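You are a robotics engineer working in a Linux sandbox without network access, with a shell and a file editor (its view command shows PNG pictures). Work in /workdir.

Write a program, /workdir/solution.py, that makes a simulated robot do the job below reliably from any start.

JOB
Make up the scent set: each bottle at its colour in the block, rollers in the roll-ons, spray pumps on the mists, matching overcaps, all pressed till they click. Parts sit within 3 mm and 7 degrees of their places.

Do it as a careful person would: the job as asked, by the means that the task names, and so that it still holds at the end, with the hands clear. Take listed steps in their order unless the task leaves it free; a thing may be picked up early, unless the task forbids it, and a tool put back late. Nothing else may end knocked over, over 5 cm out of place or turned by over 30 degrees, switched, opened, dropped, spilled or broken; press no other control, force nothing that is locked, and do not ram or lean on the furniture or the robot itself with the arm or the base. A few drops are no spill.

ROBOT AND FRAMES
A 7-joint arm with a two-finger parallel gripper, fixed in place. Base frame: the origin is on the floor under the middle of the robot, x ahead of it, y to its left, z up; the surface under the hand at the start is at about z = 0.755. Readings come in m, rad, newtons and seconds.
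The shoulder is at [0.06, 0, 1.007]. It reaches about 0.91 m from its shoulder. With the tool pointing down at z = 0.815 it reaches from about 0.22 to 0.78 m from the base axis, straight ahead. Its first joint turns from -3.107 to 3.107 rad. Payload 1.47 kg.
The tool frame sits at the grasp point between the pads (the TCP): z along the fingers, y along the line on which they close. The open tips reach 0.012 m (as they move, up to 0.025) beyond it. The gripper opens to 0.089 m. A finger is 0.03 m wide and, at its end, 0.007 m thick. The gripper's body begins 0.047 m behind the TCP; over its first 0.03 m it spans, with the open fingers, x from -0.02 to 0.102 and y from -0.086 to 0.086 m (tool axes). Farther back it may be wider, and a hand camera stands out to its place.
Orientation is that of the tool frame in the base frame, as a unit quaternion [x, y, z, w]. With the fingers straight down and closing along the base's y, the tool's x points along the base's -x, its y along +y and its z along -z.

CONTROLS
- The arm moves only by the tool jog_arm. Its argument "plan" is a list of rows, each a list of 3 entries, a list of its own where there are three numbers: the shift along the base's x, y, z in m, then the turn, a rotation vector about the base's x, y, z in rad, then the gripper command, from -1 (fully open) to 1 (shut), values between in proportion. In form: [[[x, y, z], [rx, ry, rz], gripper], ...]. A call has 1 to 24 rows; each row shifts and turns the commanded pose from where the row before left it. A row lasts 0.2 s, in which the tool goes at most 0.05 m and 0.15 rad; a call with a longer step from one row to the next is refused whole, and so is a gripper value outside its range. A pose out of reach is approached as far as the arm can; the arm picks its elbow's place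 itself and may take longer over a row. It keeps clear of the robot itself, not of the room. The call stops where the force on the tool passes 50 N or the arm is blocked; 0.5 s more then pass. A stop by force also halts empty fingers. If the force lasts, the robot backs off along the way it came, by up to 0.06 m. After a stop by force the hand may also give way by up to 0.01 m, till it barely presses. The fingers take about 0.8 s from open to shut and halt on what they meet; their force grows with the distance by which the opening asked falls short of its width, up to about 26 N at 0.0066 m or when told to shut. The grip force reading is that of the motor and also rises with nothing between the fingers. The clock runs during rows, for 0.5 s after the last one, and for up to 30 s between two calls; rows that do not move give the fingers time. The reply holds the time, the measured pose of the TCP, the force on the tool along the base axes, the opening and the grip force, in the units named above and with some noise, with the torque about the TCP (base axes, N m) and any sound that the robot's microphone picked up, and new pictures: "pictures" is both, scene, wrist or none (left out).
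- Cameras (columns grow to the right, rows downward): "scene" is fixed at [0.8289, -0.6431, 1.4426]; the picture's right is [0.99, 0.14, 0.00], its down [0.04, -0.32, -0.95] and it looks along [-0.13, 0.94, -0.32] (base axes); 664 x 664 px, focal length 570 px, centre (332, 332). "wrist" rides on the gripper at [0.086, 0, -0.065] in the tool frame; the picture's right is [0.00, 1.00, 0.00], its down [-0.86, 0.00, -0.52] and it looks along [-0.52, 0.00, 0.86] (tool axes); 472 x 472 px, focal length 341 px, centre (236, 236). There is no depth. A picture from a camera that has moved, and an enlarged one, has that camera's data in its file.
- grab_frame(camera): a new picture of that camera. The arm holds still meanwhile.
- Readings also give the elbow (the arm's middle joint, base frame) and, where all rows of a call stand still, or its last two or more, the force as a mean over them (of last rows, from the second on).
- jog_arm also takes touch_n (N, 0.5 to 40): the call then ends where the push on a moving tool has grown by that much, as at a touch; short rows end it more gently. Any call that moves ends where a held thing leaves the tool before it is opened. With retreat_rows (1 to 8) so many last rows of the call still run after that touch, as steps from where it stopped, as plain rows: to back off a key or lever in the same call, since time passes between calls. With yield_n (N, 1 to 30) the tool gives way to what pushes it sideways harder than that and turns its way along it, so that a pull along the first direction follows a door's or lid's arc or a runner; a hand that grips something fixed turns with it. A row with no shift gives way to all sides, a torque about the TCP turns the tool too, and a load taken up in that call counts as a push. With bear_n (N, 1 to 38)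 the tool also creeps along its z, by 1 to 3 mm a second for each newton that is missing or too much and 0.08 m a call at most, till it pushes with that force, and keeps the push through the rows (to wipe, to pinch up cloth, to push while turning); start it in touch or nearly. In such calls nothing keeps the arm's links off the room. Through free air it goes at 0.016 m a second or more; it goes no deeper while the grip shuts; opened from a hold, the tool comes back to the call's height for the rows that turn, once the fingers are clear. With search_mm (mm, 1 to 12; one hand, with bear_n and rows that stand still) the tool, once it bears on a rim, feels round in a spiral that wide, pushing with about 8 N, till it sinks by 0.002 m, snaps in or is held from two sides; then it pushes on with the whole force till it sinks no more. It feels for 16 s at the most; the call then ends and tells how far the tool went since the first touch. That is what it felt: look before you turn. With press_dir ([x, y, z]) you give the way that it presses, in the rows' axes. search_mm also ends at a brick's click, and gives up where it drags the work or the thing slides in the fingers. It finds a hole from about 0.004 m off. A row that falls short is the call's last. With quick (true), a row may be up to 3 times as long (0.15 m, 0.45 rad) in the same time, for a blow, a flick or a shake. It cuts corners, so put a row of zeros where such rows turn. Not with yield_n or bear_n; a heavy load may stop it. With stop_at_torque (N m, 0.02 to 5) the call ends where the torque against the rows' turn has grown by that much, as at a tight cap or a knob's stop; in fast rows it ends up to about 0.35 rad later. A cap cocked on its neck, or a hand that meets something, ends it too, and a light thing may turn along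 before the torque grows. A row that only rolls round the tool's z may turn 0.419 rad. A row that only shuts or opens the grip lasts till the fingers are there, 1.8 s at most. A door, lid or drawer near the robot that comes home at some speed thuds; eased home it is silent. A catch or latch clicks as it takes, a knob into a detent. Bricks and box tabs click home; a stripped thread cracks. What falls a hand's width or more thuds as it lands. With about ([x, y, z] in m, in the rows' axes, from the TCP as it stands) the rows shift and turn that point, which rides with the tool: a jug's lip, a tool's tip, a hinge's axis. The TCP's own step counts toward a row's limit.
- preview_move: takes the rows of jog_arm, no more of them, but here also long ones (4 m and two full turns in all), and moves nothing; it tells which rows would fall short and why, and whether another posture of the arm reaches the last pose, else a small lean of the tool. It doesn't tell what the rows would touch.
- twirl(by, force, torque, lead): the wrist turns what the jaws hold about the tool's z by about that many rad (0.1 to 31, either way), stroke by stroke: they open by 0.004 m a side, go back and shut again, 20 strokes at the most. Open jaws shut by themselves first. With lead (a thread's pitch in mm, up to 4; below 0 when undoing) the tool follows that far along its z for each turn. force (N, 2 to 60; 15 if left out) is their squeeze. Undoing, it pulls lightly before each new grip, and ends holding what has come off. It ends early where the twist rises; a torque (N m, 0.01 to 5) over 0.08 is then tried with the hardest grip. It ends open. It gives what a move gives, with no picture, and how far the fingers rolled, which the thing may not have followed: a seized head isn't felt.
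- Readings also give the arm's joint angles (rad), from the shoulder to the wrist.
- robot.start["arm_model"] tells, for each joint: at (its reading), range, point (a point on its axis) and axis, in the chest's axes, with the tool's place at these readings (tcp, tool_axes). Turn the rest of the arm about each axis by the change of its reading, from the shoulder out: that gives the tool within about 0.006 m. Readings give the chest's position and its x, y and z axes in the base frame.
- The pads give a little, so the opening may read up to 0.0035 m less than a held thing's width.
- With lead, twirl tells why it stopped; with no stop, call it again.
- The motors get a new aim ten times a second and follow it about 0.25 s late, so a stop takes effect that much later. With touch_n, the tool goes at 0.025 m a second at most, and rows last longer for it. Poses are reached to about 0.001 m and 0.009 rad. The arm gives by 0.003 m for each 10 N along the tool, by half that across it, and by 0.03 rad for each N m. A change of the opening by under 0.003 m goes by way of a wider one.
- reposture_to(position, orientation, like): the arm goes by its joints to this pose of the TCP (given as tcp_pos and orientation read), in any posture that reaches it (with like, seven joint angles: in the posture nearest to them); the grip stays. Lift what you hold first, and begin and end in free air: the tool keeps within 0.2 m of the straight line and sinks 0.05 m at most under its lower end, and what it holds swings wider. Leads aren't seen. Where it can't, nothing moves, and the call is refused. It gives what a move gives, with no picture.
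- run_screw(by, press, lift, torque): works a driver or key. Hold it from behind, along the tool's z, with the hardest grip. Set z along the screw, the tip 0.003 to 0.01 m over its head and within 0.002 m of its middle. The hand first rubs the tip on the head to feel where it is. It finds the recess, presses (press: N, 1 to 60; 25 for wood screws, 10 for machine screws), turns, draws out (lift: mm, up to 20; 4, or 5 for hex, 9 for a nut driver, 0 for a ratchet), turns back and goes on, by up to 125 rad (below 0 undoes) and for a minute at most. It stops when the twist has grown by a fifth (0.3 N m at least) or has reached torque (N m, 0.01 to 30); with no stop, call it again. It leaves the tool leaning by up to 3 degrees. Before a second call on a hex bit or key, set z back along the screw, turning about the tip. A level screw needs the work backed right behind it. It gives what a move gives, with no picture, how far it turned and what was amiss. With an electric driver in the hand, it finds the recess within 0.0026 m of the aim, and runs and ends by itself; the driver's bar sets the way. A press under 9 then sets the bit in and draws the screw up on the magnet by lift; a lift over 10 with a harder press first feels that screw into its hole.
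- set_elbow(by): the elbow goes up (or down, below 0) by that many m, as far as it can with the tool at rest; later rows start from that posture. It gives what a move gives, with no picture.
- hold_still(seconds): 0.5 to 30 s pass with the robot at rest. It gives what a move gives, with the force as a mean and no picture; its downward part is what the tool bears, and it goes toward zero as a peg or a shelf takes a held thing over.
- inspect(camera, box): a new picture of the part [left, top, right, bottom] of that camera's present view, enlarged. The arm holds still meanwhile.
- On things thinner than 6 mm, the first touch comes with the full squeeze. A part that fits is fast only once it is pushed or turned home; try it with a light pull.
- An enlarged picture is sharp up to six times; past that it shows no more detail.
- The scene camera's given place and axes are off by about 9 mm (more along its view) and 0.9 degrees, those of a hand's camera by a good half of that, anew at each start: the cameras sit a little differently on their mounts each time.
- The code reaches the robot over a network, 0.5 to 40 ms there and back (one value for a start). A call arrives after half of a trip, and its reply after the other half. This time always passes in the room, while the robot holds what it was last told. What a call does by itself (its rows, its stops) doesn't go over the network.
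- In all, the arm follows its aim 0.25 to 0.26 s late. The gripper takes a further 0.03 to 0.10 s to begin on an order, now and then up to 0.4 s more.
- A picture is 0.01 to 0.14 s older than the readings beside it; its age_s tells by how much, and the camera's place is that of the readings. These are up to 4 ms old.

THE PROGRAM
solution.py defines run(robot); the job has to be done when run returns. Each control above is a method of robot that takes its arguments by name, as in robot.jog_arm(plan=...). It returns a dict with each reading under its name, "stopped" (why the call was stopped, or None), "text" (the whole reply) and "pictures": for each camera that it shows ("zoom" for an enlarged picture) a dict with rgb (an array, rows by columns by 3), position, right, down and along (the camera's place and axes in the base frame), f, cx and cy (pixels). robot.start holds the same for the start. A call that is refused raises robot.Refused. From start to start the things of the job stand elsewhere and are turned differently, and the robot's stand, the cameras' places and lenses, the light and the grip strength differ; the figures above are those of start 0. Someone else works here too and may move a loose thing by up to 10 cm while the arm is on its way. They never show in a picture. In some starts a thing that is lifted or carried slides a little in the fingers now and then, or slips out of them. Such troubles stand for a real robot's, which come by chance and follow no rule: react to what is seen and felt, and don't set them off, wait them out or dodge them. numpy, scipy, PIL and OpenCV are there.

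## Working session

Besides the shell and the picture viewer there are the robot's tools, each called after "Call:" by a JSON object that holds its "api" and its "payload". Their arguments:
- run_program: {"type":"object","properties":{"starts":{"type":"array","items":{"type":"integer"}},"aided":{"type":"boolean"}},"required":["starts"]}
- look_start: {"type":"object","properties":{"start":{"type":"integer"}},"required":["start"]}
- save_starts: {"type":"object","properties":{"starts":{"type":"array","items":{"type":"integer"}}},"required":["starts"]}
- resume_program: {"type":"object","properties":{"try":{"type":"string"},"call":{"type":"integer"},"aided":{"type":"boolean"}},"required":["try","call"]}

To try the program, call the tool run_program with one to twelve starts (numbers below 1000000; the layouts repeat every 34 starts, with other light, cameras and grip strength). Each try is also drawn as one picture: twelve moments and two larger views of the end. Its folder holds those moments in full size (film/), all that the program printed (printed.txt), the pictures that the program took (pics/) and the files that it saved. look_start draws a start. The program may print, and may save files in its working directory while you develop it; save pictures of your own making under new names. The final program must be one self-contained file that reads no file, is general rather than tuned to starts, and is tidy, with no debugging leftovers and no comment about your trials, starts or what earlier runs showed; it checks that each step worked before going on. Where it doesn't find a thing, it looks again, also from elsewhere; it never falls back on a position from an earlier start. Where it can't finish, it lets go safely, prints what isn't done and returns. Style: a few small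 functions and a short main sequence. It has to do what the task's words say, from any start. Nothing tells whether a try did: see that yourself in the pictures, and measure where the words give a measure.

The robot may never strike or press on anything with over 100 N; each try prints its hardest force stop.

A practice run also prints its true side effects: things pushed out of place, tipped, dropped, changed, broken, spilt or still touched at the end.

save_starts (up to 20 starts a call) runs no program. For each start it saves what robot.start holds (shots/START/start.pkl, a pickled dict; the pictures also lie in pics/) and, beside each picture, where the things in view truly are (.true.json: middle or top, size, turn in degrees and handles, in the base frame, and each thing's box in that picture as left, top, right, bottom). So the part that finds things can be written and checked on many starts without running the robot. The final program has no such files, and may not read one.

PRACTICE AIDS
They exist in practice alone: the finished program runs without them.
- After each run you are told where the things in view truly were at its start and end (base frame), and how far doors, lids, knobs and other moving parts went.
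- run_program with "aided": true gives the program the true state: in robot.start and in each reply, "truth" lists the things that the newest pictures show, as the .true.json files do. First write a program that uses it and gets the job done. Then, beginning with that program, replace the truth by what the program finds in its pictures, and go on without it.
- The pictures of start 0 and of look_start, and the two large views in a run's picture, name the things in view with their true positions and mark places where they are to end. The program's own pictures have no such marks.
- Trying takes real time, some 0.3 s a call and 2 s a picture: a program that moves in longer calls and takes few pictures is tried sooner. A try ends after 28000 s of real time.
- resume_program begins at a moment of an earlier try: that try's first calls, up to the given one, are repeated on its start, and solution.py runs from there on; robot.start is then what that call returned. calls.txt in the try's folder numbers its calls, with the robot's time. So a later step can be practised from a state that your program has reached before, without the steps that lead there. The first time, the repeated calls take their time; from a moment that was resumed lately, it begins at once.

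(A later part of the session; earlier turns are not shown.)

View /tmp/m.png

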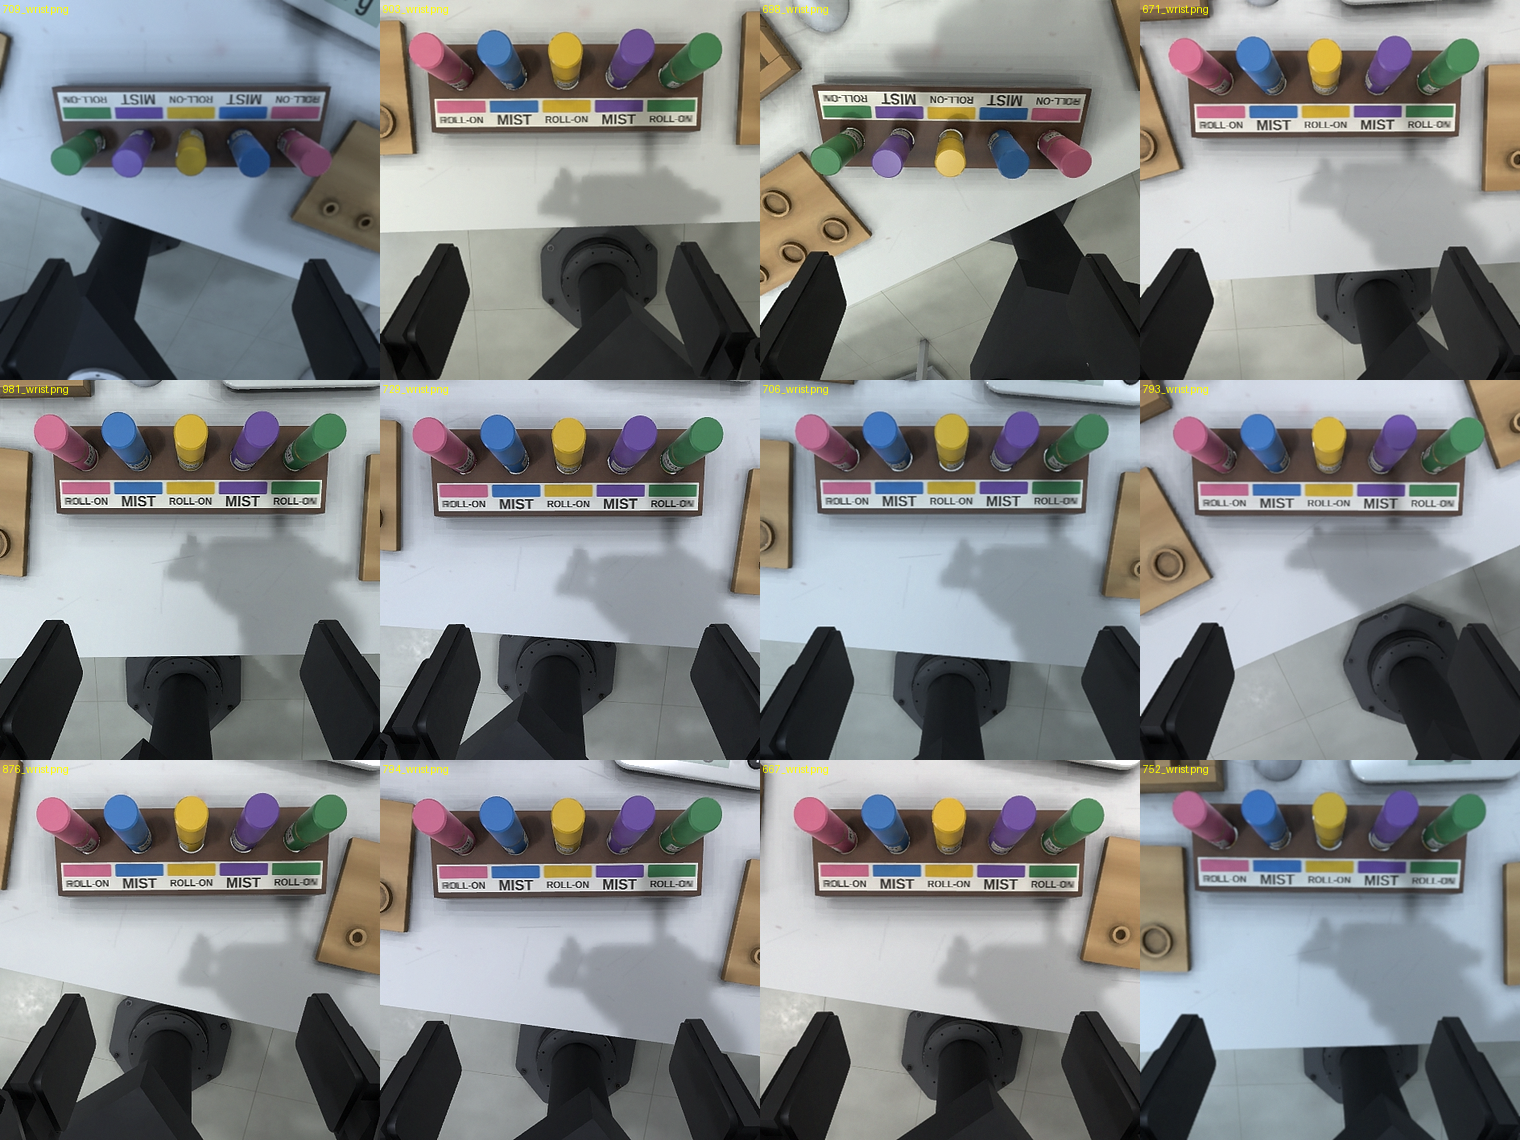

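View /workdir/runs/021_start361/film.png

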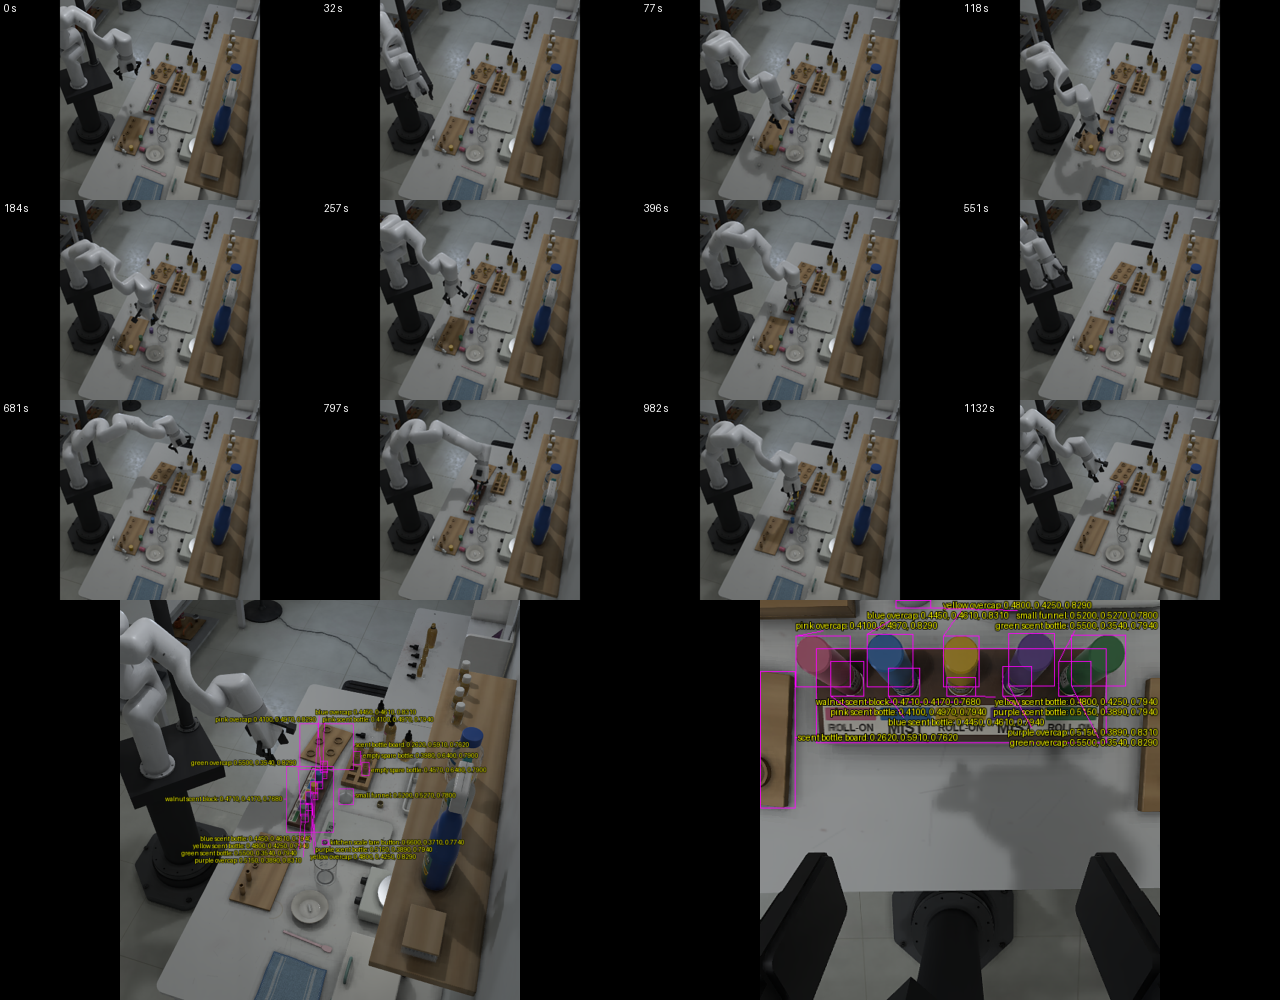

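Call:
{"api": "run_program", "payload": {"starts": [369,370,371,372,373,374,375,376,377,378,379]}}

```text
start 369: the program ran to its end; ended at 962 s after 816 calls; force stops 0; side effects: none; picture: runs/022_start369/film.png
truly, at the start (base frame, m): walnut scent block middle [0.412, 0.503, 0.768], turned -50.0 degrees; pink scent bottle middle [0.292, 0.726, 0.785], turned -65.0 degrees; blue scent bottle middle [0.19, 0.559, 0.785], turned -108.0 degrees; yellow scent bottle middle [0.249, 0.707, 0.794], turned 10.0 degrees; purple scent bottle middle [0.161, 0.605, 0.785], turned 58.0 degrees; green scent bottle middle [0.169, 0.803, 0.785], turned 20.0 degrees; roller ball plug middle [0.378, 0.381, 0.767], turned 92.0 degrees; spray pump middle [0.609, 0.126, 0.764], turned -162.0 degrees; roller ball plug middle [0.5, 0.52, 0.767], turned -60.0 degrees; spray pump middle [0.664, 0.151, 0.8], turned -44.0 degrees; roller ball plug middle [0.565, 0.15, 0.767], turned 74.0 degrees; pink overcap middle [0.718, 0.272, 0.767], turned -43.0 degrees; blue overcap middle [0.6, 0.324, 0.782], turned -88.0 degrees; yellow overcap middle [0.71, 0.172, 0.78], turned 127.0 degrees; purple overcap middle [0.655, 0.351, 0.773], turned 48.0 degrees; green overcap middle [0.615, 0.239, 0.78], turned -99.0 degrees
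truly, at the end (base frame, m): walnut scent block middle [0.412, 0.503, 0.768], turned -50.0 degrees; pink scent bottle middle [0.357, 0.588, 0.794], turned -80.0 degrees; blue scent bottle middle [0.389, 0.55, 0.794], turned -78.0 degrees; yellow scent bottle middle [0.421, 0.511, 0.794], turned -6.0 degrees; purple scent bottle middle [0.454, 0.473, 0.794], turned 88.0 degrees; green scent bottle middle [0.486, 0.435, 0.794], turned 35.0 degrees; pink overcap middle [0.357, 0.588, 0.829], turned -30.0 degrees; blue overcap middle [0.389, 0.55, 0.831], turned -28.0 degrees; yellow overcap middle [0.421, 0.511, 0.829], turned -143.0 degrees; purple overcap middle [0.454, 0.473, 0.831], turned 93.0 degrees; green overcap middle [0.486, 0.435, 0.829], turned -114.0 degrees; small funnel middle [0.484, 0.633, 0.78], turned -45.0 degrees; scent bottle board middle [0.219, 0.672, 0.762], turned -45.0 degrees; kitchen scale tare button middle [0.625, 0.477, 0.774], slid to -0.0 (shut 0.0, open 0.002); empty spare bottle middle [0.363, 0.746, 0.79], turned -5.0 degrees; empty spare bottle middle [0.421, 0.746, 0.79], turned 115.0 degrees
truly, parts that move: kitchen scale tare button slides from 0 (shut) to 2 (open) mm: -0 at the start, -0 to -0 on the way, -0 at the end
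Setback: the overcap is no longer where it was.

start 370: the program ran to its end; ended at 899 s after 764 calls; force stops 0; side effects: none; picture: runs/022_start370/film.png
truly, at the start (base frame, m): walnut scent block middle [0.373, 0.393, 0.768], turned -33.0 degrees; pink scent bottle middle [0.164, 0.658, 0.794], turned -101.0 degrees; blue scent bottle middle [0.178, 0.433, 0.785], turned 142.0 degrees; yellow scent bottle middle [0.234, 0.643, 0.785], turned 178.0 degrees; purple scent bottle middle [0.13, 0.477, 0.785], turned -129.0 degrees; green scent bottle middle [0.084, 0.597, 0.794], turned -123.0 degrees; roller ball plug middle [0.686, 0.02, 0.767], turned -5.0 degrees; spray pump middle [0.553, 0.012, 0.764], turned -72.0 degrees; roller ball plug middle [0.735, 0.087, 0.767], turned -160.0 degrees; spray pump middle [0.635, 0.104, 0.8], turned -47.0 degrees; roller ball plug middle [0.435, 0.179, 0.767], turned 142.0 degrees; pink overcap middle [0.647, 0.185, 0.78], turned -47.0 degrees; blue overcap middle [0.524, 0.301, 0.782], turned 10.0 degrees; yellow overcap middle [0.682, 0.148, 0.78], turned -47.0 degrees; purple overcap middle [0.554, 0.242, 0.782], turned -55.0 degrees; green overcap middle [0.6, 0.2, 0.78], turned 109.0 degrees
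truly, at the end (base frame, m): walnut scent block middle [0.373, 0.393, 0.768], turned -33.0 degrees; pink scent bottle middle [0.295, 0.457, 0.794], turned -72.0 degrees; blue scent bottle middle [0.338, 0.43, 0.794], turned 67.0 degrees; yellow scent bottle middle [0.38, 0.403, 0.794], turned 102.0 degrees; purple scent bottle middle [0.422, 0.376, 0.794], turned 156.0 degrees; green scent bottle middle [0.464, 0.349, 0.794], turned -169.0 degrees; pink overcap middle [0.295, 0.457, 0.829], turned -32.0 degrees; blue overcap middle [0.338, 0.43, 0.831], turned 86.0 degrees; yellow overcap middle [0.38, 0.403, 0.829], turned -62.0 degrees; purple overcap middle [0.422, 0.376, 0.831], turned -99.0 degrees; green overcap middle [0.464, 0.349, 0.829], turned 63.0 degrees; small funnel middle [0.449, 0.527, 0.78], turned -45.0 degrees; kitchen scale tare button middle [0.59, 0.371, 0.774], slid to -0.0 (shut 0.0, open 0.002); closure board middle [0.59, 0.199, 0.782], turned -47.0 degrees; scent bottle board middle [0.184, 0.566, 0.762], turned -45.0 degrees; empty spare bottle middle [0.328, 0.64, 0.79], turned -5.0 degrees
truly, parts that move: kitchen scale tare button slides from 0 (shut) to 2 (open) mm: -0 at the start, -0 to -0 on the way, -0 at the end
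Setback: the roller is no longer where it was.

start 371: the program ran to its end; ended at 830 s after 665 calls; force stops 0; side effects: none; picture: runs/022_start371/film.png
truly, at the start (base frame, m): walnut scent block middle [0.46, 0.463, 0.768], turned -48.0 degrees; pink scent bottle middle [0.22, 0.699, 0.794], turned -111.0 degrees; blue scent bottle middle [0.291, 0.456, 0.785], turned -15.0 degrees; yellow scent bottle middle [0.343, 0.663, 0.785], turned 36.0 degrees; purple scent bottle middle [0.235, 0.644, 0.794], turned -33.0 degrees; green scent bottle middle [0.09, 0.661, 0.785], turned 146.0 degrees; roller ball plug middle [0.398, 0.39, 0.767], turned -84.0 degrees; spray pump middle [0.612, 0.159, 0.764], turned 42.0 degrees; roller ball plug middle [0.831, 0.11, 0.767], turned -22.0 degrees; spray pump middle [0.697, 0.065, 0.764], turned 64.0 degrees; roller ball plug middle [0.648, 0.091, 0.767], turned 36.0 degrees; pink overcap middle [0.7, 0.265, 0.78], turned -63.0 degrees; blue overcap middle [0.664, 0.358, 0.767], turned -47.0 degrees; yellow overcap middle [0.757, 0.152, 0.78], turned 9.0 degrees; purple overcap middle [0.626, 0.278, 0.782], turned -135.0 degrees; green overcap middle [0.744, 0.312, 0.771], turned -39.0 degrees
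truly, at the end (base frame, m): walnut scent block middle [0.46, 0.463, 0.768], turned -48.0 degrees; pink scent bottle middle [0.402, 0.545, 0.794], turned -124.0 degrees; blue scent bottle middle [0.436, 0.509, 0.794], turned 31.0 degrees; yellow scent bottle middle [0.47, 0.471, 0.794], turned 81.0 degrees; purple scent bottle middle [0.503, 0.434, 0.794], turned -63.0 degrees; green scent bottle middle [0.537, 0.397, 0.794], turned 41.0 degrees; pink overcap middle [0.402, 0.545, 0.829], turned 12.0 degrees; blue overcap middle [0.436, 0.509, 0.831], turned -103.0 degrees; yellow overcap middle [0.47, 0.471, 0.829], turned 91.0 degrees; purple overcap middle [0.503, 0.434, 0.831], turned -105.0 degrees; green overcap middle [0.537, 0.397, 0.829], turned 4.0 degrees; small funnel middle [0.519, 0.598, 0.78], turned -45.0 degrees; kitchen scale tare button middle [0.66, 0.441, 0.774], slid to -0.0 (shut 0.0, open 0.002); scent bottle board middle [0.254, 0.636, 0.762], turned -45.0 degrees; empty spare bottle middle [0.398, 0.711, 0.79], turned -5.0 degrees; empty spare bottle middle [0.457, 0.711, 0.79], turned 115.0 degrees
truly, parts that move: kitchen scale tare button slides from 0 (shut) to 2 (open) mm: -0 at the start, -0 to -0 on the way, -0 at the end

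start 372: the program ran to its end; ended at 883 s after 746 calls; force stops 0; side effects: none; picture: runs/022_start372/film.png
truly, at the start (base frame, m): walnut scent block middle [0.328, 0.42, 0.768], turned 146.0 degrees; pink scent bottle middle [0.154, 0.653, 0.794], turned -46.0 degrees; blue scent bottle middle [0.167, 0.434, 0.785], turned -47.0 degrees; yellow scent bottle middle [0.203, 0.602, 0.794], turned -46.0 degrees; purple scent bottle middle [0.101, 0.513, 0.785], turned 77.0 degrees; green scent bottle middle [-0.006, 0.627, 0.785], turned 61.0 degrees; roller ball plug middle [0.297, 0.291, 0.767], turned 158.0 degrees; spray pump middle [0.498, 0.085, 0.764], turned 178.0 degrees; roller ball plug middle [0.393, 0.228, 0.767], turned -30.0 degrees; spray pump middle [0.549, 0.075, 0.764], turned -120.0 degrees; pink overcap middle [0.648, 0.184, 0.78], turned -37.0 degrees; blue overcap middle [0.474, 0.324, 0.773], turned 97.0 degrees; yellow overcap middle [0.679, 0.134, 0.78], turned 176.0 degrees; purple overcap middle [0.545, 0.286, 0.782], turned 109.0 degrees; green overcap middle [0.58, 0.207, 0.78], turned 11.0 degrees; closure board middle [0.589, 0.189, 0.782], turned -37.0 degrees
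truly, at the end (base frame, m): walnut scent block middle [0.328, 0.42, 0.768], turned 146.0 degrees; pink scent bottle middle [0.405, 0.355, 0.794], turned -76.0 degrees; blue scent bottle middle [0.363, 0.383, 0.794], turned -137.0 degrees; yellow scent bottle middle [0.322, 0.411, 0.794], turned -62.0 degrees; purple scent bottle middle [0.28, 0.439, 0.794], turned 107.0 degrees; green scent bottle middle [0.239, 0.466, 0.794], turned 92.0 degrees; pink overcap middle [0.405, 0.355, 0.829], turned 38.0 degrees; blue overcap middle [0.363, 0.383, 0.831], turned 52.0 degrees; yellow overcap middle [0.322, 0.411, 0.829], turned -79.0 degrees; purple overcap middle [0.28, 0.439, 0.831], turned -152.0 degrees; green overcap middle [0.239, 0.466, 0.829], turned 71.0 degrees; small funnel middle [0.413, 0.562, 0.78], turned -45.0 degrees; kitchen scale tare button middle [0.554, 0.406, 0.774], slid to -0.0 (shut 0.0, open 0.002); empty spare bottle middle [0.292, 0.675, 0.79], turned -5.0 degrees; empty spare bottle middle [0.351, 0.675, 0.79], turned 115.0 degrees; scent bottle board middle [0.156, 0.605, 0.762], turned -46.0 degrees
truly, parts that move: kitchen scale tare button slides from 0 (shut) to 2 (open) mm: -0 at the start, -0 to -0 on the way, -0 at the end; dropper teat slides from 0 (shut) to 2 (open) mm: -0 at the start, -0 to -0 on the way, -0 at the end
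Setback: the overcap is no longer where it was.

start 373: the program ran to its end; ended at 899 s after 724 calls; force stops 0; side effects: none; picture: runs/022_start373/film.png
truly, at the start (base frame, m): walnut scent block middle [0.396, 0.403, 0.768], turned -44.0 degrees; pink scent bottle middle [0.178, 0.68, 0.785], turned -49.0 degrees; blue scent bottle middle [0.271, 0.341, 0.785], turned -41.0 degrees; yellow scent bottle middle [0.261, 0.598, 0.785], turned 44.0 degrees; purple scent bottle middle [0.088, 0.537, 0.794], turned 135.0 degrees; green scent bottle middle [0.064, 0.603, 0.794], turned -81.0 degrees; roller ball plug middle [0.361, 0.309, 0.767], turned 168.0 degrees; spray pump middle [0.596, 0.127, 0.773], turned 128.0 degrees; roller ball plug middle [0.604, 0.292, 0.767], turned 25.0 degrees; spray pump middle [0.651, 0.055, 0.773], turned -54.0 degrees; roller ball plug middle [0.431, 0.161, 0.767], turned -89.0 degrees; pink overcap middle [0.672, 0.213, 0.767], turned -39.0 degrees; blue overcap middle [0.559, 0.321, 0.773], turned -20.0 degrees; yellow overcap middle [0.723, 0.15, 0.771], turned 163.0 degrees; purple overcap middle [0.653, 0.261, 0.773], turned -48.0 degrees; green overcap middle [0.609, 0.186, 0.78], turned -45.0 degrees
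truly, at the end (base frame, m): walnut scent block middle [0.396, 0.403, 0.768], turned -44.0 degrees; pink scent bottle middle [0.332, 0.481, 0.794], turned -64.0 degrees; blue scent bottle middle [0.369, 0.446, 0.794], turned 4.0 degrees; yellow scent bottle middle [0.404, 0.412, 0.794], turned 71.0 degrees; purple scent bottle middle [0.44, 0.377, 0.794], turned 89.0 degrees; green scent bottle middle [0.477, 0.342, 0.794], turned 173.0 degrees; pink overcap middle [0.332, 0.481, 0.829], turned -60.0 degrees; blue overcap middle [0.369, 0.446, 0.831], turned 10.0 degrees; yellow overcap middle [0.404, 0.412, 0.829], turned -121.0 degrees; purple overcap middle [0.44, 0.377, 0.831], turned -93.0 degrees; green overcap middle [0.477, 0.342, 0.829], turned -60.0 degrees; small funnel middle [0.449, 0.527, 0.78], turned -45.0 degrees; kitchen scale tare button middle [0.59, 0.371, 0.774], slid to -0.0 (shut 0.0, open 0.002); scent bottle board middle [0.129, 0.542, 0.762], turned -39.0 degrees; empty spare bottle middle [0.328, 0.64, 0.79], turned -5.0 degrees; empty spare bottle middle [0.386, 0.64, 0.79], turned 115.0 degrees
truly, parts that move: kitchen scale tare button slides from 0 (shut) to 2 (open) mm: -0 at the start, -0 to -0 on the way, -0 at the end

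start 374: the program ran to its end; ended at 1043 s after 836 calls; force stops 0; side effects: none; picture: runs/022_start374/film.png
truly, at the start (base frame, m): walnut scent block middle [0.376, 0.459, 0.768], turned -39.0 degrees; pink scent bottle middle [0.132, 0.656, 0.794], turned 108.0 degrees; blue scent bottle middle [0.222, 0.436, 0.785], turned 60.0 degrees; yellow scent bottle middle [0.235, 0.706, 0.794], turned 112.0 degrees; purple scent bottle middle [0.182, 0.488, 0.785], turned 106.0 degrees; green scent bottle middle [0.024, 0.643, 0.785], turned -49.0 degrees; roller ball plug middle [0.346, 0.331, 0.767], turned -105.0 degrees; spray pump middle [0.528, 0.11, 0.764], turned 17.0 degrees; spray pump middle [0.622, 0.082, 0.765], turned -69.0 degrees; roller ball plug middle [0.509, 0.454, 0.767], turned -120.0 degrees; pink overcap middle [0.629, 0.196, 0.78], turned 63.0 degrees; blue overcap middle [0.554, 0.316, 0.782], turned -130.0 degrees; yellow overcap middle [0.679, 0.164, 0.78], turned -44.0 degrees; purple overcap middle [0.624, 0.321, 0.773], turned 73.0 degrees; green overcap middle [0.573, 0.243, 0.78], turned -49.0 degrees; closure board middle [0.584, 0.21, 0.782], turned -44.0 degrees
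truly, at the end (base frame, m): walnut scent block middle [0.376, 0.459, 0.768], turned -39.0 degrees; pink scent bottle middle [0.307, 0.533, 0.794], turned 77.0 degrees; blue scent bottle middle [0.346, 0.501, 0.794], turned 104.0 degrees; yellow scent bottle middle [0.384, 0.469, 0.794], turned 99.0 degrees; purple scent bottle middle [0.422, 0.438, 0.794], turned 17.0 degrees; green scent bottle middle [0.461, 0.405, 0.794], turned -95.0 degrees; pink overcap middle [0.307, 0.533, 0.829], turned 167.0 degrees; blue overcap middle [0.346, 0.501, 0.831], turned -72.0 degrees; yellow overcap middle [0.384, 0.469, 0.829], turned 47.0 degrees; purple overcap middle [0.423, 0.438, 0.831], turned 28.0 degrees; green overcap middle [0.461, 0.405, 0.829], turned -78.0 degrees; small funnel middle [0.449, 0.598, 0.78], turned -45.0 degrees; kitchen scale tare button middle [0.59, 0.441, 0.774], slid to -0.0 (shut 0.0, open 0.002); closure board middle [0.584, 0.21, 0.782], turned -44.0 degrees; scent bottle board middle [0.192, 0.67, 0.762], turned -40.0 degrees; empty spare bottle middle [0.328, 0.711, 0.79], turned -5.0 degrees
truly, parts that move: kitchen scale tare button slides from 0 (shut) to 2 (open) mm: -0 at the start, -0 to -0 on the way, -0 at the end; dropper teat slides from 0 (shut) to 2 (open) mm: -0 at the start, -0 to -0 on the way, -0 at the end
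Setback: the fingers met something on the way.

start 375: the program ran to its end; ended at 818 s after 664 calls; force stops 0; side effects: none; picture: runs/022_start375/film.png
truly, at the start (base frame, m): walnut scent block middle [0.279, 0.512, 0.768], turned -55.0 degrees; pink scent bottle middle [0.054, 0.698, 0.794], turned -165.0 degrees; blue scent bottle middle [0.189, 0.462, 0.785], turned -12.0 degrees; yellow scent bottle middle [0.135, 0.637, 0.794], turned 80.0 degrees; purple scent bottle middle [0.013, 0.648, 0.794], turned -110.0 degrees; green scent bottle middle [0.016, 0.802, 0.785], turned -10.0 degrees; roller ball plug middle [0.663, 0.167, 0.767], turned -42.0 degrees; spray pump middle [0.467, 0.176, 0.773], turned -138.0 degrees; roller ball plug middle [0.289, 0.325, 0.767], turned 123.0 degrees; spray pump middle [0.504, 0.165, 0.8], turned -49.0 degrees; roller ball plug middle [0.272, 0.374, 0.767], turned 161.0 degrees; pink overcap middle [0.485, 0.247, 0.78], turned 3.0 degrees; blue overcap middle [0.413, 0.387, 0.782], turned 129.0 degrees; yellow overcap middle [0.553, 0.206, 0.78], turned -49.0 degrees; purple overcap middle [0.455, 0.32, 0.782], turned -49.0 degrees; green overcap middle [0.543, 0.358, 0.771], turned 169.0 degrees
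truly, at the end (base frame, m): walnut scent block middle [0.279, 0.513, 0.768], turned -55.0 degrees; pink scent bottle middle [0.232, 0.602, 0.794], turned 180.0 degrees; blue scent bottle middle [0.26, 0.561, 0.794], turned 2.0 degrees; yellow scent bottle middle [0.289, 0.52, 0.794], turned 51.0 degrees; purple scent bottle middle [0.318, 0.478, 0.794], turned -109.0 degrees; green scent bottle middle [0.346, 0.438, 0.794], turned 4.0 degrees; pink overcap middle [0.232, 0.602, 0.829], turned 63.0 degrees; blue overcap middle [0.26, 0.561, 0.831], turned 157.0 degrees; yellow overcap middle [0.289, 0.52, 0.829], turned 26.0 degrees; purple overcap middle [0.318, 0.478, 0.831], turned -20.0 degrees; green overcap middle [0.346, 0.438, 0.829], turned -117.0 degrees; small funnel middle [0.343, 0.633, 0.78], turned -45.0 degrees; scent bottle board middle [0.078, 0.672, 0.762], turned -45.0 degrees; empty spare bottle middle [0.221, 0.746, 0.79], turned -5.0 degrees; kitchen scale tare button middle [0.483, 0.477, 0.774], slid to -0.0 (shut 0.0, open 0.002); empty spare bottle middle [0.28, 0.746, 0.79], turned 115.0 degrees
truly, parts that move: kitchen scale tare button slides from 0 (shut) to 2 (open) mm: -0 at the start, -0 to -0 on the way, -0 at the end

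start 376: the program ran to its end; ended at 896 s after 691 calls; force stops 0; side effects: none; picture: runs/022_start376/film.png
truly, at the start (base frame, m): walnut scent block middle [0.378, 0.444, 0.768], turned -13.0 degrees; pink scent bottle middle [0.24, 0.676, 0.794], turned 114.0 degrees; blue scent bottle middle [0.196, 0.509, 0.785], turned 67.0 degrees; yellow scent bottle middle [0.289, 0.623, 0.794], turned -20.0 degrees; purple scent bottle middle [0.092, 0.599, 0.785], turned -150.0 degrees; green scent bottle middle [0.13, 0.77, 0.785], turned -113.0 degrees; roller ball plug middle [0.624, 0.357, 0.767], turned 77.0 degrees; spray pump middle [0.579, 0.156, 0.773], turned -162.0 degrees; roller ball plug middle [0.57, 0.085, 0.767], turned 150.0 degrees; spray pump middle [0.626, 0.113, 0.773], turned 120.0 degrees; roller ball plug middle [0.459, 0.202, 0.767], turned -154.0 degrees; pink overcap middle [0.645, 0.221, 0.78], turned -45.0 degrees; blue overcap middle [0.478, 0.35, 0.767], turned 50.0 degrees; yellow overcap middle [0.694, 0.172, 0.78], turned -22.0 degrees; purple overcap middle [0.572, 0.381, 0.773], turned -132.0 degrees; green overcap middle [0.64, 0.292, 0.771], turned -22.0 degrees
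truly, at the end (base frame, m): walnut scent block middle [0.378, 0.444, 0.768], turned -13.0 degrees; pink scent bottle middle [0.283, 0.478, 0.794], turned 98.0 degrees; blue scent bottle middle [0.332, 0.467, 0.794], turned 8.0 degrees; yellow scent bottle middle [0.381, 0.456, 0.794], turned -36.0 degrees; purple scent bottle middle [0.43, 0.445, 0.794], turned 134.0 degrees; green scent bottle middle [0.478, 0.434, 0.794], turned 158.0 degrees; pink overcap middle [0.283, 0.478, 0.829], turned -30.0 degrees; blue overcap middle [0.332, 0.467, 0.831], turned -92.0 degrees; yellow overcap middle [0.381, 0.456, 0.829], turned -23.0 degrees; purple overcap middle [0.43, 0.445, 0.831], turned -177.0 degrees; green overcap middle [0.478, 0.434, 0.829], turned -35.0 degrees; kitchen scale tare button middle [0.59, 0.441, 0.774], slid to -0.0 (shut 0.0, open 0.002); closure board middle [0.587, 0.234, 0.782], turned -45.0 degrees; small funnel middle [0.449, 0.598, 0.78], turned -45.0 degrees; lab beaker middle [0.693, 0.389, 0.802], turned -45.0 degrees; kitchen scale middle [0.611, 0.541, 0.764], turned -45.0 degrees
truly, parts that move: kitchen scale tare button slides from 0 (shut) to 2 (open) mm: -0 at the start, -0 to -0 on the way, -0 at the end

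start 377: the program ran to its end; ended at 804 s after 656 calls; force stops 0; side effects: none; picture: runs/022_start377/film.png
truly, at the start (base frame, m): walnut scent block middle [0.283, 0.403, 0.768], turned -40.0 degrees; pink scent bottle middle [0.079, 0.724, 0.785], turned 24.0 degrees; blue scent bottle middle [0.112, 0.475, 0.794], turned -172.0 degrees; yellow scent bottle middle [0.153, 0.652, 0.785], turned 138.0 degrees; purple scent bottle middle [0.044, 0.497, 0.794], turned 75.0 degrees; green scent bottle middle [0.039, 0.589, 0.794], turned -50.0 degrees; roller ball plug middle [0.331, 0.195, 0.767], turned -144.0 degrees; spray pump middle [0.437, 0.126, 0.765], turned 3.0 degrees; roller ball plug middle [0.604, 0.048, 0.767], turned 176.0 degrees; spray pump middle [0.471, 0.057, 0.764], turned 56.0 degrees; roller ball plug middle [0.462, 0.198, 0.776], turned -91.0 degrees; pink overcap middle [0.561, 0.281, 0.771], turned -27.0 degrees; blue overcap middle [0.466, 0.346, 0.767], turned 135.0 degrees; yellow overcap middle [0.574, 0.15, 0.78], turned -45.0 degrees; purple overcap middle [0.509, 0.332, 0.773], turned 67.0 degrees; green overcap middle [0.484, 0.265, 0.78], turned -138.0 degrees
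truly, at the end (base frame, m): walnut scent block middle [0.283, 0.403, 0.768], turned -40.0 degrees; pink scent bottle middle [0.214, 0.477, 0.794], turned 54.0 degrees; blue scent bottle middle [0.252, 0.444, 0.794], turned 159.0 degrees; yellow scent bottle middle [0.29, 0.413, 0.794], turned 168.0 degrees; purple scent bottle middle [0.329, 0.381, 0.794], turned 91.0 degrees; green scent bottle middle [0.366, 0.349, 0.794], turned -94.0 degrees; pink overcap middle [0.214, 0.477, 0.829], turned 18.0 degrees; blue overcap middle [0.252, 0.444, 0.831], turned 124.0 degrees; yellow overcap middle [0.29, 0.413, 0.829], turned 45.0 degrees; purple overcap middle [0.329, 0.381, 0.831], turned -157.0 degrees; green overcap middle [0.366, 0.349, 0.829], turned -168.0 degrees; small funnel middle [0.343, 0.562, 0.78], turned -45.0 degrees; kitchen scale tare button middle [0.484, 0.406, 0.774], slid to -0.0 (shut 0.0, open 0.002); scent bottle board middle [0.059, 0.567, 0.762], turned -40.0 degrees; closure board middle [0.481, 0.198, 0.782], turned -45.0 degrees; empty spare bottle middle [0.222, 0.675, 0.79], turned -5.0 degrees
truly, parts that move: kitchen scale tare button slides from 0 (shut) to 2 (open) mm: -0 at the start, -0 to -0 on the way, -0 at the end

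start 378: the program ran to its end; ended at 929 s after 710 calls; force stops 0; side effects: none; picture: runs/022_start378/film.png
truly, at the start (base frame, m): walnut scent block middle [0.435, 0.391, 0.768], turned -22.0 degrees; pink scent bottle middle [0.278, 0.629, 0.794], turned -112.0 degrees; blue scent bottle middle [0.22, 0.448, 0.785], turned -142.0 degrees; yellow scent bottle middle [0.325, 0.536, 0.794], turned -85.0 degrees; purple scent bottle middle [0.155, 0.518, 0.785], turned -63.0 degrees; green scent bottle middle [0.12, 0.671, 0.785], turned -134.0 degrees; roller ball plug middle [0.752, 0.248, 0.762], turned -74.0 degrees; spray pump middle [0.607, 0.135, 0.773], turned 143.0 degrees; roller ball plug middle [0.628, 0.03, 0.767], turned -90.0 degrees; spray pump middle [0.723, 0.06, 0.773], turned 133.0 degrees; roller ball plug middle [0.861, 0.019, 0.767], turned 21.0 degrees; pink overcap middle [0.708, 0.111, 0.78], turned -87.0 degrees; blue overcap middle [0.614, 0.319, 0.767], turned 177.0 degrees; yellow overcap middle [0.788, 0.123, 0.78], turned 16.0 degrees; purple overcap middle [0.683, 0.285, 0.773], turned 165.0 degrees; green overcap middle [0.636, 0.217, 0.78], turned 31.0 degrees
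truly, at the end (base frame, m): walnut scent block middle [0.435, 0.391, 0.768], turned -22.0 degrees; pink scent bottle middle [0.348, 0.441, 0.794], turned -127.0 degrees; blue scent bottle middle [0.394, 0.422, 0.794], turned 144.0 degrees; yellow scent bottle middle [0.44, 0.403, 0.794], turned -100.0 degrees; purple scent bottle middle [0.487, 0.384, 0.794], turned -138.0 degrees; green scent bottle middle [0.532, 0.365, 0.794], turned 136.0 degrees; pink overcap middle [0.348, 0.441, 0.829], turned -27.0 degrees; blue overcap middle [0.394, 0.422, 0.831], turned 150.0 degrees; yellow overcap middle [0.44, 0.403, 0.829], turned 14.0 degrees; purple overcap middle [0.487, 0.384, 0.831], turned 135.0 degrees; green overcap middle [0.532, 0.365, 0.829], turned 30.0 degrees; small funnel middle [0.52, 0.527, 0.78], turned -45.0 degrees; kitchen scale tare button middle [0.66, 0.371, 0.774], slid to -0.0 (shut 0.0, open 0.002); closure board middle [0.658, 0.163, 0.782], turned -45.0 degrees; scent bottle board middle [0.254, 0.566, 0.762], turned -45.0 degrees; empty spare bottle middle [0.398, 0.64, 0.79], turned -5.0 degrees
truly, parts that move: kitchen scale tare button slides from 0 (shut) to 2 (open) mm: -0 at the start, -0 to -0 on the way, -0 at the end

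start 379: the program ran to its end; ended at 890 s after 696 calls; force stops 0; side effects: none; picture: runs/022_start379/film.png
truly, at the start (base frame, m): walnut scent block middle [0.425, 0.511, 0.768], turned -41.0 degrees; pink scent bottle middle [0.285, 0.787, 0.767], turned 149.0 degrees; blue scent bottle middle [0.255, 0.537, 0.785], turned -134.0 degrees; yellow scent bottle middle [0.278, 0.672, 0.794], turned -44.0 degrees; purple scent bottle middle [0.167, 0.628, 0.767], turned -43.0 degrees; green scent bottle middle [0.198, 0.588, 0.785], turned 121.0 degrees; roller ball plug middle [0.38, 0.425, 0.767], turned -25.0 degrees; spray pump middle [0.62, 0.252, 0.773], turned 48.0 degrees; roller ball plug middle [0.703, 0.11, 0.767], turned 76.0 degrees; spray pump middle [0.649, 0.16, 0.779], turned -29.0 degrees; roller ball plug middle [0.46, 0.283, 0.767], turned 42.0 degrees; pink overcap middle [0.685, 0.254, 0.78], turned -45.0 degrees; blue overcap middle [0.57, 0.387, 0.782], turned -13.0 degrees; yellow overcap middle [0.695, 0.208, 0.78], turned -61.0 degrees; purple overcap middle [0.646, 0.409, 0.773], turned -61.0 degrees; green overcap middle [0.691, 0.352, 0.771], turned -172.0 degrees
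truly, at the end (base frame, m): walnut scent block middle [0.425, 0.511, 0.768], turned -41.0 degrees; pink scent bottle middle [0.358, 0.586, 0.794], turned 61.0 degrees; blue scent bottle middle [0.396, 0.553, 0.794], turned -90.0 degrees; yellow scent bottle middle [0.433, 0.52, 0.794], turned -59.0 degrees; purple scent bottle middle [0.472, 0.487, 0.794], turned 117.0 degrees; green scent bottle middle [0.509, 0.454, 0.794], turned 90.0 degrees; pink overcap middle [0.358, 0.586, 0.829], turned -15.0 degrees; blue overcap middle [0.396, 0.553, 0.831], turned 32.0 degrees; yellow overcap middle [0.433, 0.52, 0.829], turned 29.0 degrees; purple overcap middle [0.472, 0.487, 0.831], turned -106.0 degrees; green overcap middle [0.509, 0.454, 0.829], turned 144.0 degrees; small funnel middle [0.484, 0.633, 0.78], turned -45.0 degrees; empty spare bottle middle [0.363, 0.746, 0.79], turned -5.0 degrees; scent bottle board middle [0.226, 0.705, 0.762], turned -45.0 degrees; closure board middle [0.627, 0.267, 0.782], turned -45.0 degrees; empty spare bottle middle [0.421, 0.746, 0.79], turned 115.0 degrees
```

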